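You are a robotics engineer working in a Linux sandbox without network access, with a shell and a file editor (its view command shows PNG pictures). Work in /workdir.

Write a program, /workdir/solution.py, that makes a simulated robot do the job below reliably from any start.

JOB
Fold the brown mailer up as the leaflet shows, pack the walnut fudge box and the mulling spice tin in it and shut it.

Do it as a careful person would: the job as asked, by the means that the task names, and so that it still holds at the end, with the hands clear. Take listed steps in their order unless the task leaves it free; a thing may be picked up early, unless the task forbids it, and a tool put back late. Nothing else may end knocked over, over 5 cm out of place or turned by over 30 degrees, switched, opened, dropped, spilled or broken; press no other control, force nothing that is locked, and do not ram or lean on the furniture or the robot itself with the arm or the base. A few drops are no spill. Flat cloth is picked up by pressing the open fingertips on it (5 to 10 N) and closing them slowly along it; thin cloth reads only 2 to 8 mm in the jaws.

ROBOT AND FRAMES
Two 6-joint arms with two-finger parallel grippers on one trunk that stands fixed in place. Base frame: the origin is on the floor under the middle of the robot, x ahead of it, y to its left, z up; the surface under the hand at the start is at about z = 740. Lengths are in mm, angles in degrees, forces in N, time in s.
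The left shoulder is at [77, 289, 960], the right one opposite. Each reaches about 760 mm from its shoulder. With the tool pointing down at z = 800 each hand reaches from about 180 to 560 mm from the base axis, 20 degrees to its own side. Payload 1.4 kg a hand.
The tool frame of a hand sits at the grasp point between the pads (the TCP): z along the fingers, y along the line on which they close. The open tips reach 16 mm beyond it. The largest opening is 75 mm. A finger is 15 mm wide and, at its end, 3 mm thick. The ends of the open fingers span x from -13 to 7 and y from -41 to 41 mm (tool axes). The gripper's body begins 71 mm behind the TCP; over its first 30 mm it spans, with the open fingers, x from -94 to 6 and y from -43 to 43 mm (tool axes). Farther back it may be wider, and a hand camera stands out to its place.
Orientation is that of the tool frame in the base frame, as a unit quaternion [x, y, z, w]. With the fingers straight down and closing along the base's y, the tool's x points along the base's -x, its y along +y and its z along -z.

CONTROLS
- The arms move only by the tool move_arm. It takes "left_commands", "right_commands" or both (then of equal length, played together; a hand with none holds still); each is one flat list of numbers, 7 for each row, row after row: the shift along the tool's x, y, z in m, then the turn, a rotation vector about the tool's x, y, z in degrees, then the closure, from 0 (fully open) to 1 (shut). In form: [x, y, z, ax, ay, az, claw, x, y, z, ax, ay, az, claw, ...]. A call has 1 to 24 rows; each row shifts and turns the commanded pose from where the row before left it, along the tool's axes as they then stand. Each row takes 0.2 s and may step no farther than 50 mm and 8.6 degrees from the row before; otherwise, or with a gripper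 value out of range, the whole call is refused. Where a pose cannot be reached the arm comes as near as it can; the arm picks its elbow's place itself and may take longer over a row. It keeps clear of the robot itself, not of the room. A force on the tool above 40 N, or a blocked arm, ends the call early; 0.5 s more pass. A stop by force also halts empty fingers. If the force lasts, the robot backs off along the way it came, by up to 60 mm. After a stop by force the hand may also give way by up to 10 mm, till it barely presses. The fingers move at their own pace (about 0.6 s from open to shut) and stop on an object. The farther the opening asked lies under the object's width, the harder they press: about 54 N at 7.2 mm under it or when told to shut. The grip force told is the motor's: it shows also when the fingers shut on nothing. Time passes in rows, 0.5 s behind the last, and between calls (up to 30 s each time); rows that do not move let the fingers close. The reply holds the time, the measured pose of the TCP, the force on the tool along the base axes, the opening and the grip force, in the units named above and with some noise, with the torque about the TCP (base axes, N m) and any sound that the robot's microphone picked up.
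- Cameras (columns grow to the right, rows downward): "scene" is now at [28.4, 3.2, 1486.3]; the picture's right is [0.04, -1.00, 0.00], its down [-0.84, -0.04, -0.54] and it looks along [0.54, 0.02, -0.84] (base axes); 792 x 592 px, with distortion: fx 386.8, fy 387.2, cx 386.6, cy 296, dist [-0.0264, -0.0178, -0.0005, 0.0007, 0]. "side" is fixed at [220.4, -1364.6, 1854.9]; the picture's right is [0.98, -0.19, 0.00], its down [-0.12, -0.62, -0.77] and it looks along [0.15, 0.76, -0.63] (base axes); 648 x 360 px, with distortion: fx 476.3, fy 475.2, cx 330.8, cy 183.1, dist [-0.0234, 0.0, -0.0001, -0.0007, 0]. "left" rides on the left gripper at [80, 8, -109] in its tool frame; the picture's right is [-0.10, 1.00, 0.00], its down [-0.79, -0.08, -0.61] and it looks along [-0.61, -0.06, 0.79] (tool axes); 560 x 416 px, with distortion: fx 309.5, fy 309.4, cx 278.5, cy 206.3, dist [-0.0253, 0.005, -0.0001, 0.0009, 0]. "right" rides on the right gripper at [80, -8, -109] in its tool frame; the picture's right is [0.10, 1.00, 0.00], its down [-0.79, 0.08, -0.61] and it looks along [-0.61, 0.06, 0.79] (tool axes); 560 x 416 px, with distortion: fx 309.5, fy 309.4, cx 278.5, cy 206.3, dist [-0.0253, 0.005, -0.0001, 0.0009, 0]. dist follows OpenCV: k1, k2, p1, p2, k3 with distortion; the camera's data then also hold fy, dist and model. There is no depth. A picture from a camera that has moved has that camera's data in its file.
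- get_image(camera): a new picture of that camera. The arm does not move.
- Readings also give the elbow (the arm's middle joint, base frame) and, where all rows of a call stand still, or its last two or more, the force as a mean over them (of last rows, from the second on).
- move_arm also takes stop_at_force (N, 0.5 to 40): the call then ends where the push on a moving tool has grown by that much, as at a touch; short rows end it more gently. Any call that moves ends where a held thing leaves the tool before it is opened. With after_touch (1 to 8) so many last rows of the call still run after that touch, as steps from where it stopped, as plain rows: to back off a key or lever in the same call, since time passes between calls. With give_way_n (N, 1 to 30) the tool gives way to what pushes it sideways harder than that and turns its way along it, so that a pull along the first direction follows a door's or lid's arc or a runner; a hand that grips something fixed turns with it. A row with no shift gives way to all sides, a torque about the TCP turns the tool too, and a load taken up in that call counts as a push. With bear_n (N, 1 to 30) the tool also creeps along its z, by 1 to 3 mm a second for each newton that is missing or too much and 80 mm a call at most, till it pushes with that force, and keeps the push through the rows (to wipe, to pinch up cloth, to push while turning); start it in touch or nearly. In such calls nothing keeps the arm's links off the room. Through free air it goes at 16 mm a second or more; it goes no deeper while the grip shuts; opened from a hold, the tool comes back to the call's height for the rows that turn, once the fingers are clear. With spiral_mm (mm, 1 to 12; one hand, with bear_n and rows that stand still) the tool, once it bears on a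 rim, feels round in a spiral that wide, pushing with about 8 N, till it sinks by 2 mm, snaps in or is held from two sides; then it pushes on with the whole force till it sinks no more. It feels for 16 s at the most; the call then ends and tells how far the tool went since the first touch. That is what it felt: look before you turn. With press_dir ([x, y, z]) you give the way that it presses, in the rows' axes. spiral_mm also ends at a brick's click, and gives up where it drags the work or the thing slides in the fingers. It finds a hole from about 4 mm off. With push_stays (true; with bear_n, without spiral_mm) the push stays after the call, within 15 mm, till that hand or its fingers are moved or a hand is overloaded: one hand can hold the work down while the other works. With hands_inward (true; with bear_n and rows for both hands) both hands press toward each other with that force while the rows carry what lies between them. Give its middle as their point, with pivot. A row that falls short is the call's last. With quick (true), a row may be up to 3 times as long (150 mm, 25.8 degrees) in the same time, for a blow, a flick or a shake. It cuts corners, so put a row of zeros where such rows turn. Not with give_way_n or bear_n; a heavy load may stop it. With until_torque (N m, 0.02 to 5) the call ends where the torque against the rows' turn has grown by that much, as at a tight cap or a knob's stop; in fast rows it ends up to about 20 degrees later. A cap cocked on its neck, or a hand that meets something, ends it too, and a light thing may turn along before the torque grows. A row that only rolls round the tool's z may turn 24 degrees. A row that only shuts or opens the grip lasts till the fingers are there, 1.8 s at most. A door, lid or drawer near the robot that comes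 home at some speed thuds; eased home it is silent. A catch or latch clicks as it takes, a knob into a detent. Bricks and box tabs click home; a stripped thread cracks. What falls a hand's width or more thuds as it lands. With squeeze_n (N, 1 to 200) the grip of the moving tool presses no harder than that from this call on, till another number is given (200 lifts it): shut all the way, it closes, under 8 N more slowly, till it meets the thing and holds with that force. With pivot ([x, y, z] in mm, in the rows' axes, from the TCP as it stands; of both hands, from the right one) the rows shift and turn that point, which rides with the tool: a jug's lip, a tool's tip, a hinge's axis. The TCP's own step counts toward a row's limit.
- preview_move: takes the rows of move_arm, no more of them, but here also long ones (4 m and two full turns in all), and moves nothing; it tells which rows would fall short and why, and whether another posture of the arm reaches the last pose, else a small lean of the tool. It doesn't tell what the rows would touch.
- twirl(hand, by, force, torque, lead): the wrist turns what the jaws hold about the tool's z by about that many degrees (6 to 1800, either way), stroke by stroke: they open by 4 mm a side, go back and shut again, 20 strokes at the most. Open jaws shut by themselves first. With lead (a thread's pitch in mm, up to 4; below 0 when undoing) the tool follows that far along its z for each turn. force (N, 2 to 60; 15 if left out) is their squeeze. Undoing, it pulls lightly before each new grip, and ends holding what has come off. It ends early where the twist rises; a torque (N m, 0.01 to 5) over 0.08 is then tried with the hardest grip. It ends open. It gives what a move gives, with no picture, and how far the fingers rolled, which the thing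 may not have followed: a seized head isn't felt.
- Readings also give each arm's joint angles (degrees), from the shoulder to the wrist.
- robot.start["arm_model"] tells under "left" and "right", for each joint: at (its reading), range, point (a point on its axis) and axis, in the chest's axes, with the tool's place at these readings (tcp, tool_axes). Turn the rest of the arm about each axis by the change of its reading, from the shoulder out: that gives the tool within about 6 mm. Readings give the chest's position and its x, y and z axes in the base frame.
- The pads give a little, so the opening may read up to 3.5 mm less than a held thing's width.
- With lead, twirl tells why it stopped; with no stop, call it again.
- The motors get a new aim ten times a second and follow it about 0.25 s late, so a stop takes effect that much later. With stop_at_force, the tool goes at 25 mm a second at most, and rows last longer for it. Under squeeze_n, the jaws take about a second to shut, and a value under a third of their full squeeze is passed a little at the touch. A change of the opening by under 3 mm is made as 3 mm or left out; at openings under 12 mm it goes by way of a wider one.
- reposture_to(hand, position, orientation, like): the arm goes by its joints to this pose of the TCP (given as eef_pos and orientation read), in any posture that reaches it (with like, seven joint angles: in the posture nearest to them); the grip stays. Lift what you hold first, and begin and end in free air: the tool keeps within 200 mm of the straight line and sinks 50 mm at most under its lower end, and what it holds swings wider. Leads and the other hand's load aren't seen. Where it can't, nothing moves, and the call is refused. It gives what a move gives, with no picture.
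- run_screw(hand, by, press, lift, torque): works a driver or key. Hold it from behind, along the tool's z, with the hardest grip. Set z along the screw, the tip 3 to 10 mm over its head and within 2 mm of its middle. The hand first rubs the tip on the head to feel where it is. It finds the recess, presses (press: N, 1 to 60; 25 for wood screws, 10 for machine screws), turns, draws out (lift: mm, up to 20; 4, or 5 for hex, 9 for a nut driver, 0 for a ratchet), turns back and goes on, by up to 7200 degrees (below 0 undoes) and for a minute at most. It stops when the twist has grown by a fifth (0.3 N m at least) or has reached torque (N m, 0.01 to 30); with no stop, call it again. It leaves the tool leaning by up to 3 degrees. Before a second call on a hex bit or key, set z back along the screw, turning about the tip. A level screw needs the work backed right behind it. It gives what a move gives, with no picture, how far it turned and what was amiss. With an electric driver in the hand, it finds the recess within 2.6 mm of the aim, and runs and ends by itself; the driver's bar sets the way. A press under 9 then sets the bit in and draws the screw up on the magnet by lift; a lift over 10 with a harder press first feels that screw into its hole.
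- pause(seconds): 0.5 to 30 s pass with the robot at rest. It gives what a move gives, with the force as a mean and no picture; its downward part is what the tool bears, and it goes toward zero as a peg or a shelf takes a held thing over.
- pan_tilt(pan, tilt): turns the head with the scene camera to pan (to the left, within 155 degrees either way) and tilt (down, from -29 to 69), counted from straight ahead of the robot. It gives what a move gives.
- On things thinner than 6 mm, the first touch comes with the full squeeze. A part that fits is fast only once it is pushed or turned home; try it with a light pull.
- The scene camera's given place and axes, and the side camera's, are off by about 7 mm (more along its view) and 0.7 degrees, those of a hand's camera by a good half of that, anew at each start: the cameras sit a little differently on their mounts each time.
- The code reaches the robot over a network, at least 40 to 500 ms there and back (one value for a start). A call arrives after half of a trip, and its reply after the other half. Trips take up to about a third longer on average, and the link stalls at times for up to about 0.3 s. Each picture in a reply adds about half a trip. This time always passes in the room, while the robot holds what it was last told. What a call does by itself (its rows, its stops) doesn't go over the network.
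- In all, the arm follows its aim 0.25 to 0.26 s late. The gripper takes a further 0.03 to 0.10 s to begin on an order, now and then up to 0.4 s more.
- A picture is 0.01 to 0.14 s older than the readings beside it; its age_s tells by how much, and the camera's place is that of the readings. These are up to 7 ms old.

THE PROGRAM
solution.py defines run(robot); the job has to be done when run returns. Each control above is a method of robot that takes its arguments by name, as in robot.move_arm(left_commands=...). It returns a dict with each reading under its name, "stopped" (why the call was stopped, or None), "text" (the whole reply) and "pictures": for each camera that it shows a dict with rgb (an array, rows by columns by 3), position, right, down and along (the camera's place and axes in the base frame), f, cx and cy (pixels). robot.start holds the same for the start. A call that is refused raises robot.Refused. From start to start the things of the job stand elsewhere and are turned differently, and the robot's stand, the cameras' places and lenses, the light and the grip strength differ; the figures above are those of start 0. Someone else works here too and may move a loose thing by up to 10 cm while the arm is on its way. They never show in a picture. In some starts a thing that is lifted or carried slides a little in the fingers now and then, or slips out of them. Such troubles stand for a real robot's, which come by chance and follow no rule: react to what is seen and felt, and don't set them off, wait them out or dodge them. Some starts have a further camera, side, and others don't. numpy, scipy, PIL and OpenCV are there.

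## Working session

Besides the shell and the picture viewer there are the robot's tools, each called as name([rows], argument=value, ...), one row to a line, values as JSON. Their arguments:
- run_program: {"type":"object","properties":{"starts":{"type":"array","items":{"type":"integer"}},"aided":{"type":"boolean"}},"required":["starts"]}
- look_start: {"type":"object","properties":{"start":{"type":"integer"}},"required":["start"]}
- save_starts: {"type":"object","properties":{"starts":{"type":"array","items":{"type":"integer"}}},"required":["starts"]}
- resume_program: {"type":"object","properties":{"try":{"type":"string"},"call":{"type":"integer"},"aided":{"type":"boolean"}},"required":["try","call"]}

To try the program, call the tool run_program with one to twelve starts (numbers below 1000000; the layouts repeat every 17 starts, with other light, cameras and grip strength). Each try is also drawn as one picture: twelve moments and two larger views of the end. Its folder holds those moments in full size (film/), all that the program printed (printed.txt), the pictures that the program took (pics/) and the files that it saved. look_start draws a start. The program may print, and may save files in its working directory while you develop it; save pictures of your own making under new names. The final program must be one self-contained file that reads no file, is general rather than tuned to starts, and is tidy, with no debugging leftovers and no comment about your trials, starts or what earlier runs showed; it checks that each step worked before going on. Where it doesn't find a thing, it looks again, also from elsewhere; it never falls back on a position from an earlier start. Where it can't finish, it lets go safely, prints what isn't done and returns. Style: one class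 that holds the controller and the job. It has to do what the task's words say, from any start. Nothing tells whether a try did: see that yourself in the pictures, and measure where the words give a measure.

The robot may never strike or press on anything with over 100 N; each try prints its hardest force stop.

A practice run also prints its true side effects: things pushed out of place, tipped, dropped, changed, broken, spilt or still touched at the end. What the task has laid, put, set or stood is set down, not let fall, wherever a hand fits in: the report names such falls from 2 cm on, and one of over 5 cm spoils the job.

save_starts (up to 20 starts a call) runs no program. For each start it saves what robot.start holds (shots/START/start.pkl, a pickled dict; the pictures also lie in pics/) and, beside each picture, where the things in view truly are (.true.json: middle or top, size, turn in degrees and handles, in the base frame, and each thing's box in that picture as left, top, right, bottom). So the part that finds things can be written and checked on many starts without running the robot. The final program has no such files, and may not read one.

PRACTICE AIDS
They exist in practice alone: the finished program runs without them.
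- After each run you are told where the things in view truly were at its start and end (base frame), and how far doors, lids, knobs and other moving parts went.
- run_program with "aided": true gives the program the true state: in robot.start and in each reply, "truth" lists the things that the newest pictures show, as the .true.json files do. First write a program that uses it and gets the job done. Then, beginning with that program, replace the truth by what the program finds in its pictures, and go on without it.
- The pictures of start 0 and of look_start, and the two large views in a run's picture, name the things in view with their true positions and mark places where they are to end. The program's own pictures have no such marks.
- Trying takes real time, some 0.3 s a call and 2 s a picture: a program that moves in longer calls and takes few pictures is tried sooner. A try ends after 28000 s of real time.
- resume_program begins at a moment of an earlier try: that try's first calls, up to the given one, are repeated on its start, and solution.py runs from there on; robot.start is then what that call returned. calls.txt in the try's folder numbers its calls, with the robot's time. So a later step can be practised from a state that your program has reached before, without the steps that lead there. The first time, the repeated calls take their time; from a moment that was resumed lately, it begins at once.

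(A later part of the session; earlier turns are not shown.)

```bash
cd /workdir; wc -l src/*.py
```

```text
  234 src/0_head.py
  226 src/1_arm.py
  240 src/2_see.py
  102 src/3_cal.py
  110 src/4_things.py
  125 src/5_fold.py
  200 src/6_sides.py
  192 src/7_lid.py
   66 src/8_job.py
 1495 total
```

```bash
cd /workdir; cat src/0_head.py src/1_arm.py
```

```text
"""Fold a one-piece mailer with two arms, pack two things in it and shut it.

Lengths are in mm and angles in degrees. The mailer's frame has its origin on the table under
the middle of its floor, with u toward the lid, v to the left and z up.
"""
import re
from collections import namedtuple
from contextlib import suppress
from functools import partial
from itertools import product

import cv2
import numpy as np
from scipy.ndimage import gaussian_filter, grey_closing, map_coordinates, maximum_filter
from scipy.optimize import least_squares
from scipy.spatial.transform import Rotation

LEFT, RIGHT = 1, -1
NAME = {LEFT: 'left', RIGHT: 'right'}
TABLE = 740.0
CARD = 3.0
TRIES = 5

# The arms: the joints that move, their stiffness (N m/rad), flex (deg/N m) and play (deg).
JOINTS = [0, 1, 3, 4, 5, 6]
STIFFNESS = np.array([350, 420, 300, 18, 17, 15.])
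FLEX = np.array([0, .02, .08, .2, .1, .06])
PLAY = np.array([0, 0, 0, .14, .1, .1])
STRAIGHT = 24.0  # the elbow's angle is kept above this, well short of a stretched arm
OPEN = 75.0
TIP = np.array([0, 0, 16.])
# A finger's cross sections in the tool's frame: z, least x, greatest x, thickness.
FINGER = np.array([(-50, -90, 6, 28), (-35, -50, 6, 18), (-20, -35, 6, 10), (0, -15, 6, 5), (16, -2, 5.5, 2.5)])
# The hand's outermost points in the tool's frame: open fingertips, body and camera.
HULL = np.array([(x, y * side, z) for x, y, z in ((0, 41, 16), (6, 52, -66), (-94, 52, -52), (91, 19, -98))
                 for side in (1, -1)], float)
# What is calibrated for each arm, with its spread: joint zeros, the base's shift and tilt,
# the camera's shift and turn on its mount, and a common scale.
SPREAD = np.array([4] * 6 + [15] * 3 + [.3] * 2 + [4, 4, 6] + [.5] * 3 + [.003])
TYPICAL = np.array([0] * 9 + [-.1, -.8] + [0] * 6 + [.005])

# The panels of the left half as they lie flat: parent, a point of the crease, its axis, corners.
PANELS = {
    'floor': (None, None, None, [(-59, 98), (59, 98)]),
    'front': ('floor', (-59, 0), (0, 1), [(-121.5, 95), (-59, 95)]),
    'back': ('floor', (59, 0), (0, -1), [(59, 95), (121.5, 95)]),
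    'lid': ('back', (122, 0), (0, -1), [(122, 87), (236, 87)]),
    'tuck': ('lid', (236, 0), (0, -1), [(236, 82), (277, 82), (287, 77), (291.5, 67)]),
    'front ear': ('front', (0, 95), (1, 0), [(-118, 95), (-118, 124), (-103.5, 148.3), (-62, 148.3), (-62, 95)]),
    'back ear': ('back', (0, 95), (1, 0), [(62, 95), (62, 148.3), (103.5, 148.3), (118, 124), (118, 95)]),
    'outer': ('floor', (0, 98.2), (1, 0), [(-59.5, 98), (-59.5, 161), (59.5, 161), (59.5, 98)]),
    'top': ('outer', (0, 161.3), (1, 0), [(-56, 161.3), (-56, 168.6), (56, 168.6), (56, 161.3)]),
    'inner': ('top', (0, 168.6), (1, 0), [(-56, 168.6), (-54.5, 227), (54.5, 227), (56, 168.6)]),
    'wing': ('lid', (0, 87), (1, 0), [(124, 87), (127, 98), (133, 108.5), (143, 120), (156, 131), (172, 140),
                                      (212, 140), (228, 87)]),
}
WHOLE = ('floor', 'front', 'back', 'lid', 'tuck')
# How a side's outer wall, top and inner wall may lie when it is not locked.
SPRUNG = (52, 50, 50), (20, 55, 45), (45, 10, 10), (0, 0, 0)

# The things to pack, each with the hand that is nearer to it: its size, the map in which it stands
# out from the table, the height at which its outline shows there, and the inset of a frame printed on it.
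Thing = namedtuple('Thing', 'name length width height look level frame')
THINGS = {LEFT: Thing('walnut fudge box', 110, 52, 20, 'pale', 20, 4.5),
          RIGHT: Thing('mulling spice tin', 85, 50, 18, 'red', 12, None)}

# A waypoint of a hand: its true pose, the jaws' opening, and the force that it is to bear.
Key = namedtuple('Key', 'pose width force', defaults=(None, (0, 0, 0)))


class Stuck(Exception):
    """A step that cannot be done or did not work."""


def unit(v):
    return np.asarray(v, float) / np.linalg.norm(v)


def turn(vector):
    """The rotation matrix of a rotation vector given in degrees."""
    return cv2.Rodrigues(np.radians(np.asarray(vector, float)))[0]


def turn_of(matrix):
    """The rotation vector, in degrees, of a rotation matrix."""
    if np.trace(matrix) < 2.99:
        return np.degrees(cv2.Rodrigues(np.ascontiguousarray(matrix))[0].ravel())
    return np.degrees((matrix - matrix.T)[[2, 0, 1], [1, 2, 0]] / 2)


def rx(angle):
    return turn([angle, 0, 0])


def ry(angle):
    return turn([0, angle, 0])


def rz(angle):
    return turn([0, 0, angle])


def pose(point, axes=np.eye(3)):
    matrix = np.eye(4)
    matrix[:3, :3], matrix[:3, 3] = axes, point
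    return matrix


def inverse(matrix):
    return pose(-matrix[:3, :3].T @ matrix[:3, 3], matrix[:3, :3].T)


def place(matrix, points):
    return np.asarray(points, float) @ matrix[:3, :3].T + matrix[:3, 3]


def twist(six):
    """The pose of a shift and a rotation vector."""
    return pose(six[:3], turn(six[3:]))


def twist_of(matrix):
    return np.r_[matrix[:3, 3], turn_of(matrix[:3, :3])]


def nearest_rotation(matrix):
    u, _, vt = np.linalg.svd(matrix)
    return u @ vt


def wrench(force, lever=(0, 0, 0)):
    """A force (N) with its moment (N mm) about the middle of the fingertips."""
    return np.asarray(force, float) if len(force) == 6 else np.r_[force, np.cross(lever, force)]


def on_table(x, y, yaw=0.):
    return pose([x, y, TABLE], rz(yaw))


def grid(*axes):
    return np.stack(np.meshgrid(*axes, indexing='ij'), -1).reshape(-1, len(axes))


def raised(matrix, height):
    return pose([0, 0, height]) @ matrix


def panel_frames(folds):
    """For each (panel, side) the pose that takes its flat corners to where the folds put them."""
    frames = {('floor', 0): np.eye(4)}
    for name, (parent, point, axis, _) in list(PANELS.items())[1:]:
        for side in (0,) if name in WHOLE else (LEFT, RIGHT):
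            crease = np.array([point[0], point[1] * side, CARD / 2])
            spin = turn(np.array([axis[0] * side, axis[1], 0]) * folds.get((name, side), 0))
            frames[name, side] = frames[parent, 0 if parent in WHOLE else side] @ pose(crease - spin @ crease, spin)
    return frames


def panel_corners(name, side):
    corners = np.array(PANELS[name][3], float)
    return corners * [1, side] if side else np.vstack([corners, corners[::-1] * [1, -1]])


def panels_met(eye, points, folds):
    """For each ray from the eye through a point, the number of the first panel that it meets, or -1."""
    first, nearest = np.full(len(points), -1), np.full(len(points), np.inf)
    for number, (key, frame) in enumerate(panel_frames(folds).items()):
        start, ends = place(inverse(frame), eye), place(inverse(frame), points)
        for face in 0, CARD:
            reach = (face - start[2]) / (ends[:, 2] - start[2] + 1e-9)
            met = (reach < nearest) & (eye[2] + reach * (points[:, 2] - eye[2]) > 1)
            met &= within(panel_corners(*key), start + reach[:, None] * (ends - start))
            first[met], nearest[met] = number, reach[met]
    return first


def on_panels(folds, numbers, points):
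    """Where the folds put points of the flat blank, each on the panel of its number."""
    frames = np.array(list(panel_frames(folds).values()))[numbers]
    return np.einsum('nij,nj->ni', frames[:, :3, :3], points) + frames[:, :3, 3]


def silhouette(eye, folds, spacing):
    """The mailer's outline from an eye: its points' panels, their places on the flat blank, and the way outward."""
    numbers, flat, ways = [], [], []
    for number, (key, frame) in enumerate(panel_frames(folds).items()):
        corners = panel_corners(*key)
        for a, b in zip(corners, np.roll(corners, -1, 0)):
            length = np.linalg.norm(b - a)
            for along in np.linspace(3, length - 3, int(length / spacing) + 1) if length >= 9 else []:
                for face, sign in product((0, CARD), (1, -1)):
                    numbers.append(number)
                    flat.append([*a + (b - a) * along / length, face])
                    ways.append(sign * frame[:3, :2] @ (b - a))
    numbers, flat = np.array(numbers), np.array(flat)
    points = on_panels(folds, numbers, flat)
    outward = np.cross(ways, points - eye)
    outward /= np.linalg.norm(outward, axis=1)[:, None]
    inside, beside, beyond = (panels_met(eye, points + outward * step, folds) >= 0 for step in (-.2, .2, 7))
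    keep = inside & ~beside & ~beyond & (points[:, 2] > 1)
    return numbers[keep], flat[keep], outward[keep]


def finger_surface(width):
    """Points on both fingers, in the tool's frame."""
    z = np.arange(-40., 16.5)
    low, high, thick = (np.interp(z, FINGER[:, 0], FINGER[:, k]) for k in (1, 2, 3))
    return np.vstack([np.c_[low + share * (high - low), side * (width / 2 + out * thick), z]
                      for share in (0, .5, 1) for out in (0, 1) for side in (1, -1)])


def within(corners, points):
    """Which points lie inside a convex polygon."""
    edges, offsets = np.roll(corners, -1, 0) - corners, points[:, None, :2] - corners
    sides = edges[:, 0] * offsets[..., 1] - edges[:, 1] * offsets[..., 0]
    return (sides >= 0).all(1) | (sides <= 0).all(1)


def apart(a, b):
    """How far two poses on the table differ, at 150 mm from their middles."""
    offset = twist_of(inverse(a) @ b)
    return np.linalg.norm(offset[:2]) + 150 * abs(np.radians(offset[5]))


def side_folds(side, outer, top, inner):
    return {('outer', side): outer, ('top', side): top, ('inner', side): inner}


DOWN = np.diag([-1., 1, -1])


class MailerJob:
    """The controller of the two arms and the job that they do."""

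    def __init__(self, robot):
        self.robot = robot
        self.reply = robot.start
        self.model, self.mount, self.error, self.miss = {}, {}, {}, dict.fromkeys(NAME, np.inf)
        self.command, self.key, self.joints, self.trim = {}, {}, {}, {}
        chest = np.array([0, 0, robot.start['chest position'][2]])
        for hand, name in NAME.items():
            arm = robot.start['arm_model'][name]
            self.model[hand] = dict(
                at=np.array(arm['at'], float)[JOINTS], range=np.array(arm['range'], float)[JOINTS],
                point=np.array(arm['point'], float)[JOINTS] + chest,
                axis=[unit(arm['axis'][j]) for j in JOINTS],
                tool=pose(arm['tcp'] + chest, nearest_rotation(np.array(arm['tool_axes']).T)))
            self.mount[hand] = inverse(self.reading(hand)) @ self.given_pose(robot.start['pictures'][name])
            self.error[hand] = TYPICAL.copy()
            self.rebase(hand)
        self.scene_fix = np.eye(4)
        self.box = self.bench = self.home = on_table(370, 0)
        self.folds = dict.fromkeys(panel_frames({}), 0.)
        self.things, self.held, self.doubted = {}, {}, set()
        self.heard, self.slipped = '', False

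    # ---------------------------------------------------------------- kinematics

    def chain(self, hand, q):
        """The tool's pose as the motors would read it, with the joints' places and axes."""
        arm, matrix, points, axes = self.model[hand], np.eye(4), [], []
        for point, axis, angle in zip(arm['point'], arm['axis'], q - arm['at']):
            points.append(place(matrix, point))
            axes.append(matrix[:3, :3] @ axis)
            spin = turn(axis * angle)
            matrix = matrix @ pose(point - spin @ point, spin)
        return matrix @ arm['tool'], np.array(points), np.array(axes)

    def torques(self, hand, q, force):
        """The joints' torques (N m) from the arm's weight and from a force on the fingertips."""
        tool, points, axes = self.chain(hand, q)
        middles = [*(points[1:4] + points[2:5]) / 2, points[5], place(tool, [-35, 0, -95])]
        weights = -9.81 * np.array([0, 1.2, 1., .45, .35, .75])
        beyond = np.cumsum(weights[::-1])[::-1]
        moments = np.cumsum((np.vstack([points[0], middles]) * weights[:, None])[::-1], 0)[::-1]
        levers = moments - points * beyond[:, None]
        weight = axes[:, 0] * levers[:, 1] - axes[:, 1] * levers[:, 0]
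        load = wrench(force)
        return weight / 1000, (np.cross(axes, place(tool, TIP) - points) @ load[:3] + axes @ load[3:]) / 1000

    def sag(self, hand, q, force=(0, 0, 0)):
        """How far the links lie from the motors' angles under their load."""
        torque = sum(self.torques(hand, q, force))
        return FLEX * torque + PLAY * np.tanh(torque / .05)

    def base(self, hand, error):
        shoulder = self.model[hand]['point'][1] * [0, 0, 1]
        return pose(shoulder + error[6:9], turn([*error[9:11], 0])) @ pose(-shoulder)

    def true_pose(self, hand, q, force=(0, 0, 0)):
        error = self.error[hand]
        return self.base(hand, error) @ self.chain(hand, q + error[:6] + self.sag(hand, q, force))[0]

    def solve(self, hand, goal, q):
        """The joint angles near q at which the motors read the goal, and how far they miss it."""
        weight, limits = np.array([1, 1, 1, 3.5, 3.5, 3.5]), self.model[hand]['range']
        for _ in range(60):
            tool, points, axes = self.chain(hand, q)
            miss = np.r_[goal[:3, 3] - tool[:3, 3], turn_of(goal[:3, :3] @ tool[:3, :3].T)] * weight
            if np.linalg.norm(miss) < .03:
                break
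            jacobian = np.vstack([np.radians(np.cross(axes, tool[:3, 3] - points)).T, axes.T]) * weight[:, None]
            step = np.linalg.solve(jacobian.T @ jacobian + .008 * np.eye(6), jacobian.T @ miss)
            q = np.clip(q + step * min(1, 20 / np.abs(step).max()), limits[:, 0] - 12, limits[:, 1] + 12)
        return q, np.linalg.norm(miss)

    def motors_for(self, hand, goal, q=None, force=(0, 0, 0)):
        """The motor angles that truly bring the tool to the goal, and their least room to a limit."""
        error, limits = self.error[hand], self.model[hand]['range']
        q = np.array([20, 30, 90, 50, 90, 0.]) if q is None else q
        links, miss = self.solve(hand, inverse(self.base(hand, error)) @ goal, q + error[:6])
        q = links - error[:6]
        q = q - self.sag(hand, q, force)
        room = min((q - limits[:, 0]).min(), (limits[:, 1] - q).min(), q[2] - STRAIGHT)
        return q, room if miss < .5 else -99

    def reaches(self, hand, goals, room):
        return all(self.motors_for(hand, goal)[1] > room for goal in goals)

    def reading(self, hand):
        name = NAME[hand]
        return pose(self.reply[name + '_eef_pos'], Rotation.from_quat(self.reply[name + '_orientation']).as_matrix())

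    def motors(self, hand):
        return self.solve(hand, self.reading(hand), np.array(self.reply[NAME[hand] + '_joint angles'])[JOINTS])[0]

    def where(self, hand):
        """Where the tool truly is."""
        return self.true_pose(hand, self.motors(hand), self.key[hand].force)

    def felt(self, hand):
        return np.array(self.reply[NAME[hand] + '_ft_force'])

    def opening(self, hand):
        return self.reply[NAME[hand] + '_width']

    # ---------------------------------------------------------------- motion

    def rebase(self, hand):
        """Go on from where the hand has got to."""
        self.command[hand], self.joints[hand], self.trim[hand] = self.reading(hand), self.motors(hand), np.zeros(6)
        width = self.key[hand].width if hand in self.key else self.opening(hand)
        self.key[hand] = Key(self.true_pose(hand, self.joints[hand]), width)

    def play(self, rows, **options):
        """Send each hand through its rows, each a waypoint with the motor angles that reach it.

        Card that slips from between the jaws does not end the move, but is noted in self.slipped."""
        count, done, self.slipped = max(map(len, rows.values())), 0, False
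        while done < count:
            commands = {}
            for hand, path in rows.items():
                numbers = []
                for key, q in (path + path[-1:] * count)[done:min(done + 24, count)]:
                    give = np.degrees(self.torques(hand, q, key.force)[1] / STIFFNESS)
                    limits = self.model[hand]['range']
                    aim = self.chain(hand, np.clip(q - give + self.trim[hand], limits[:, 0] + .3, limits[:, 1] - .3))[0]
                    step = twist_of(inverse(self.command[hand]) @ aim)
                    step /= max(1, np.linalg.norm(step[:3]) / 49, np.linalg.norm(step[3:]) / 8.4)
                    numbers += [*step[:3] / 1000, *step[3:], np.clip(1 - key.width / OPEN, 0, 1)]
                    self.command[hand], self.key[hand], self.joints[hand] = self.command[hand] @ twist(step), key, q
                commands[NAME[hand] + '_commands'] = [float(number) for number in numbers]
            try:
                self.reply = self.robot.move_arm(**commands, **options)
            except self.robot.Refused as refusal:
                self.reply = {**self.reply, 'stopped': str(refusal), 'text': ''}
            text = self.reply['text']
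            self.heard += ''.join(re.findall(r'heard: (.*)', text))
            if 'left the tool' in text:
                self.slipped, done = True, done + int(re.search(r'in row (\d+)', text)[1])
                count = max(count, done + 3)
                rows = {hand: rows.get(hand, [(self.key[hand], self.joints[hand])]) for hand in NAME}
                self.command = {hand: self.reading(hand) for hand in NAME}
            elif self.reply['stopped'] or 'out of reach' in text:
                for hand in NAME if self.reply['stopped'] else rows:
                    self.rebase(hand)
                raise Stuck(f"a move was cut short ({self.reply['stopped'] or 'out of reach'})")
            else:
                done += 24

    def rows(self, hand, keys, step, by_joints):
        """Cut the way through the waypoints into rows of about the given length."""
        path, last, q = [], self.key[hand], self.joints[hand]
        for key in keys if isinstance(keys, list) else [keys]:
            key = key if isinstance(key, Key) else Key(key)
            key = key._replace(width=last.width if key.width is None else key.width, force=wrench(key.force))
            start, (end, room) = q, self.motors_for(hand, key.pose, q, key.force)
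            if room < 0 and by_joints:
                end, room = self.motors_for(hand, key.pose, None, key.force)
            if room < 0:
                raise Stuck(f'the {NAME[hand]} hand cannot reach {np.round(key.pose[:3, 3])} {np.round(end)}')
            ends = place(last.pose, TIP), place(key.pose, TIP)
            lowest = min(place(at, HULL)[:, 2].min() for at in (last.pose, key.pose)) - 8
            spin = turn_of(last.pose[:3, :3].T @ key.pose[:3, :3])
            needs = [np.linalg.norm(ends[1] - ends[0]) / step, np.linalg.norm(spin) / min(6, step * .7),
                     np.abs(end - start).max() / 5 * by_joints, np.linalg.norm((key.force - wrench(last.force))[:3]) / 8, 1]
            for share in np.linspace(0, 1, int(np.ceil(max(needs) - 1e-6)) + 1)[1:]:
                force = (1 - share) * wrench(last.force) + share * key.force
                if by_joints:
                    q = start + share * (end - start)
                    while place(self.true_pose(hand, q), HULL)[:, 2].min() < lowest:
                        q[1] -= .5
                    goal = self.true_pose(hand, q)
                else:
                    axes = last.pose[:3, :3] @ turn(spin * share)
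                    goal = pose(ends[0] + share * (ends[1] - ends[0]) - axes @ TIP, axes)
                q, room = self.motors_for(hand, goal, q, force)
                if room < 0:
                    raise Stuck(f'the {NAME[hand]} hand cannot reach {np.round(goal[:3, 3])} {np.round(q)}')
                path.append((Key(goal, last.width + share * (key.width - last.width), force), q))
            last = key
        return path

    def move(self, ways, step=8, by_joints=False, **options):
        """Move the hands through their waypoints, in straight lines unless by_joints is set."""
        self.play({hand: self.rows(hand, keys, step, by_joints) for hand, keys in ways.items()}, **options)

    def travel(self, ways):
        for hand in ways:
            self.trim[hand] = np.zeros(6)
        self.move(ways, 35, by_joints=True)

    def hold(self, hands, rows=2, width=None, **options):
        """Stand still for some rows, with the jaws going to the given opening."""
        keys = {hand: self.key[hand] if width is None else self.key[hand]._replace(width=width) for hand in hands}
        self.play({hand: [(key, self.joints[hand])] * rows for hand, key in keys.items()}, **options)

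    def settle(self, hands):
        """Make up for what the joints trail their command by."""
        for hand in hands:
            self.trim[hand] = np.clip(self.trim[hand] + self.joints[hand] - self.motors(hand), -3, 3)
        self.hold(hands, 1)

    def park(self, hands=(LEFT, RIGHT), width=None):
        goals = {hand: pose([280, 430 * hand, 960], DOWN) for hand in hands}
        ways = {hand: Key(goal, width) for hand, goal in goals.items() if not np.allclose(goal, self.key[hand].pose, atol=.05)}
        if ways:
            self.travel(ways)

    def spot(self, side, point, axes=DOWN, tip=TIP):
        """The tool's pose with its tip at a point of the mailer, given for the left side."""
        mirror = np.diag([1., side, 1])
        axes = mirror @ axes @ mirror
        return self.box @ pose(mirror @ point - axes @ (mirror @ tip), axes)

    def against(self, side, panel, folds, point, axes, away, gap=0., force=0., width=0.):
        """The waypoint at which the fingers, drawn from a point in the direction away, just touch a panel's outside.

        The panel, the folds, the point and the directions are given for the left side."""
        key = (panel, 0 if panel in WHOLE else LEFT)
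        frame = panel_frames({(name, 0 if name in WHOLE else LEFT): angle for name, angle in folds.items()})[key]
        surface = place(inverse(frame) @ pose(point - axes @ TIP, axes), finger_surface(width))
        way, shift = frame[:3, :3].T @ unit(away), 60.
        while shift > -60:
            moved = surface + way * shift
            if (moved[within(panel_corners(*key), moved), 2] > 0).any():
                break
            shift -= .25 if shift < 20 else 1
        goal = self.spot(side, point + unit(away) * (shift + gap), axes)
        return Key(goal, width, self.box[:3, :3] @ (unit(away) * [1, side, 1]) * force)
```

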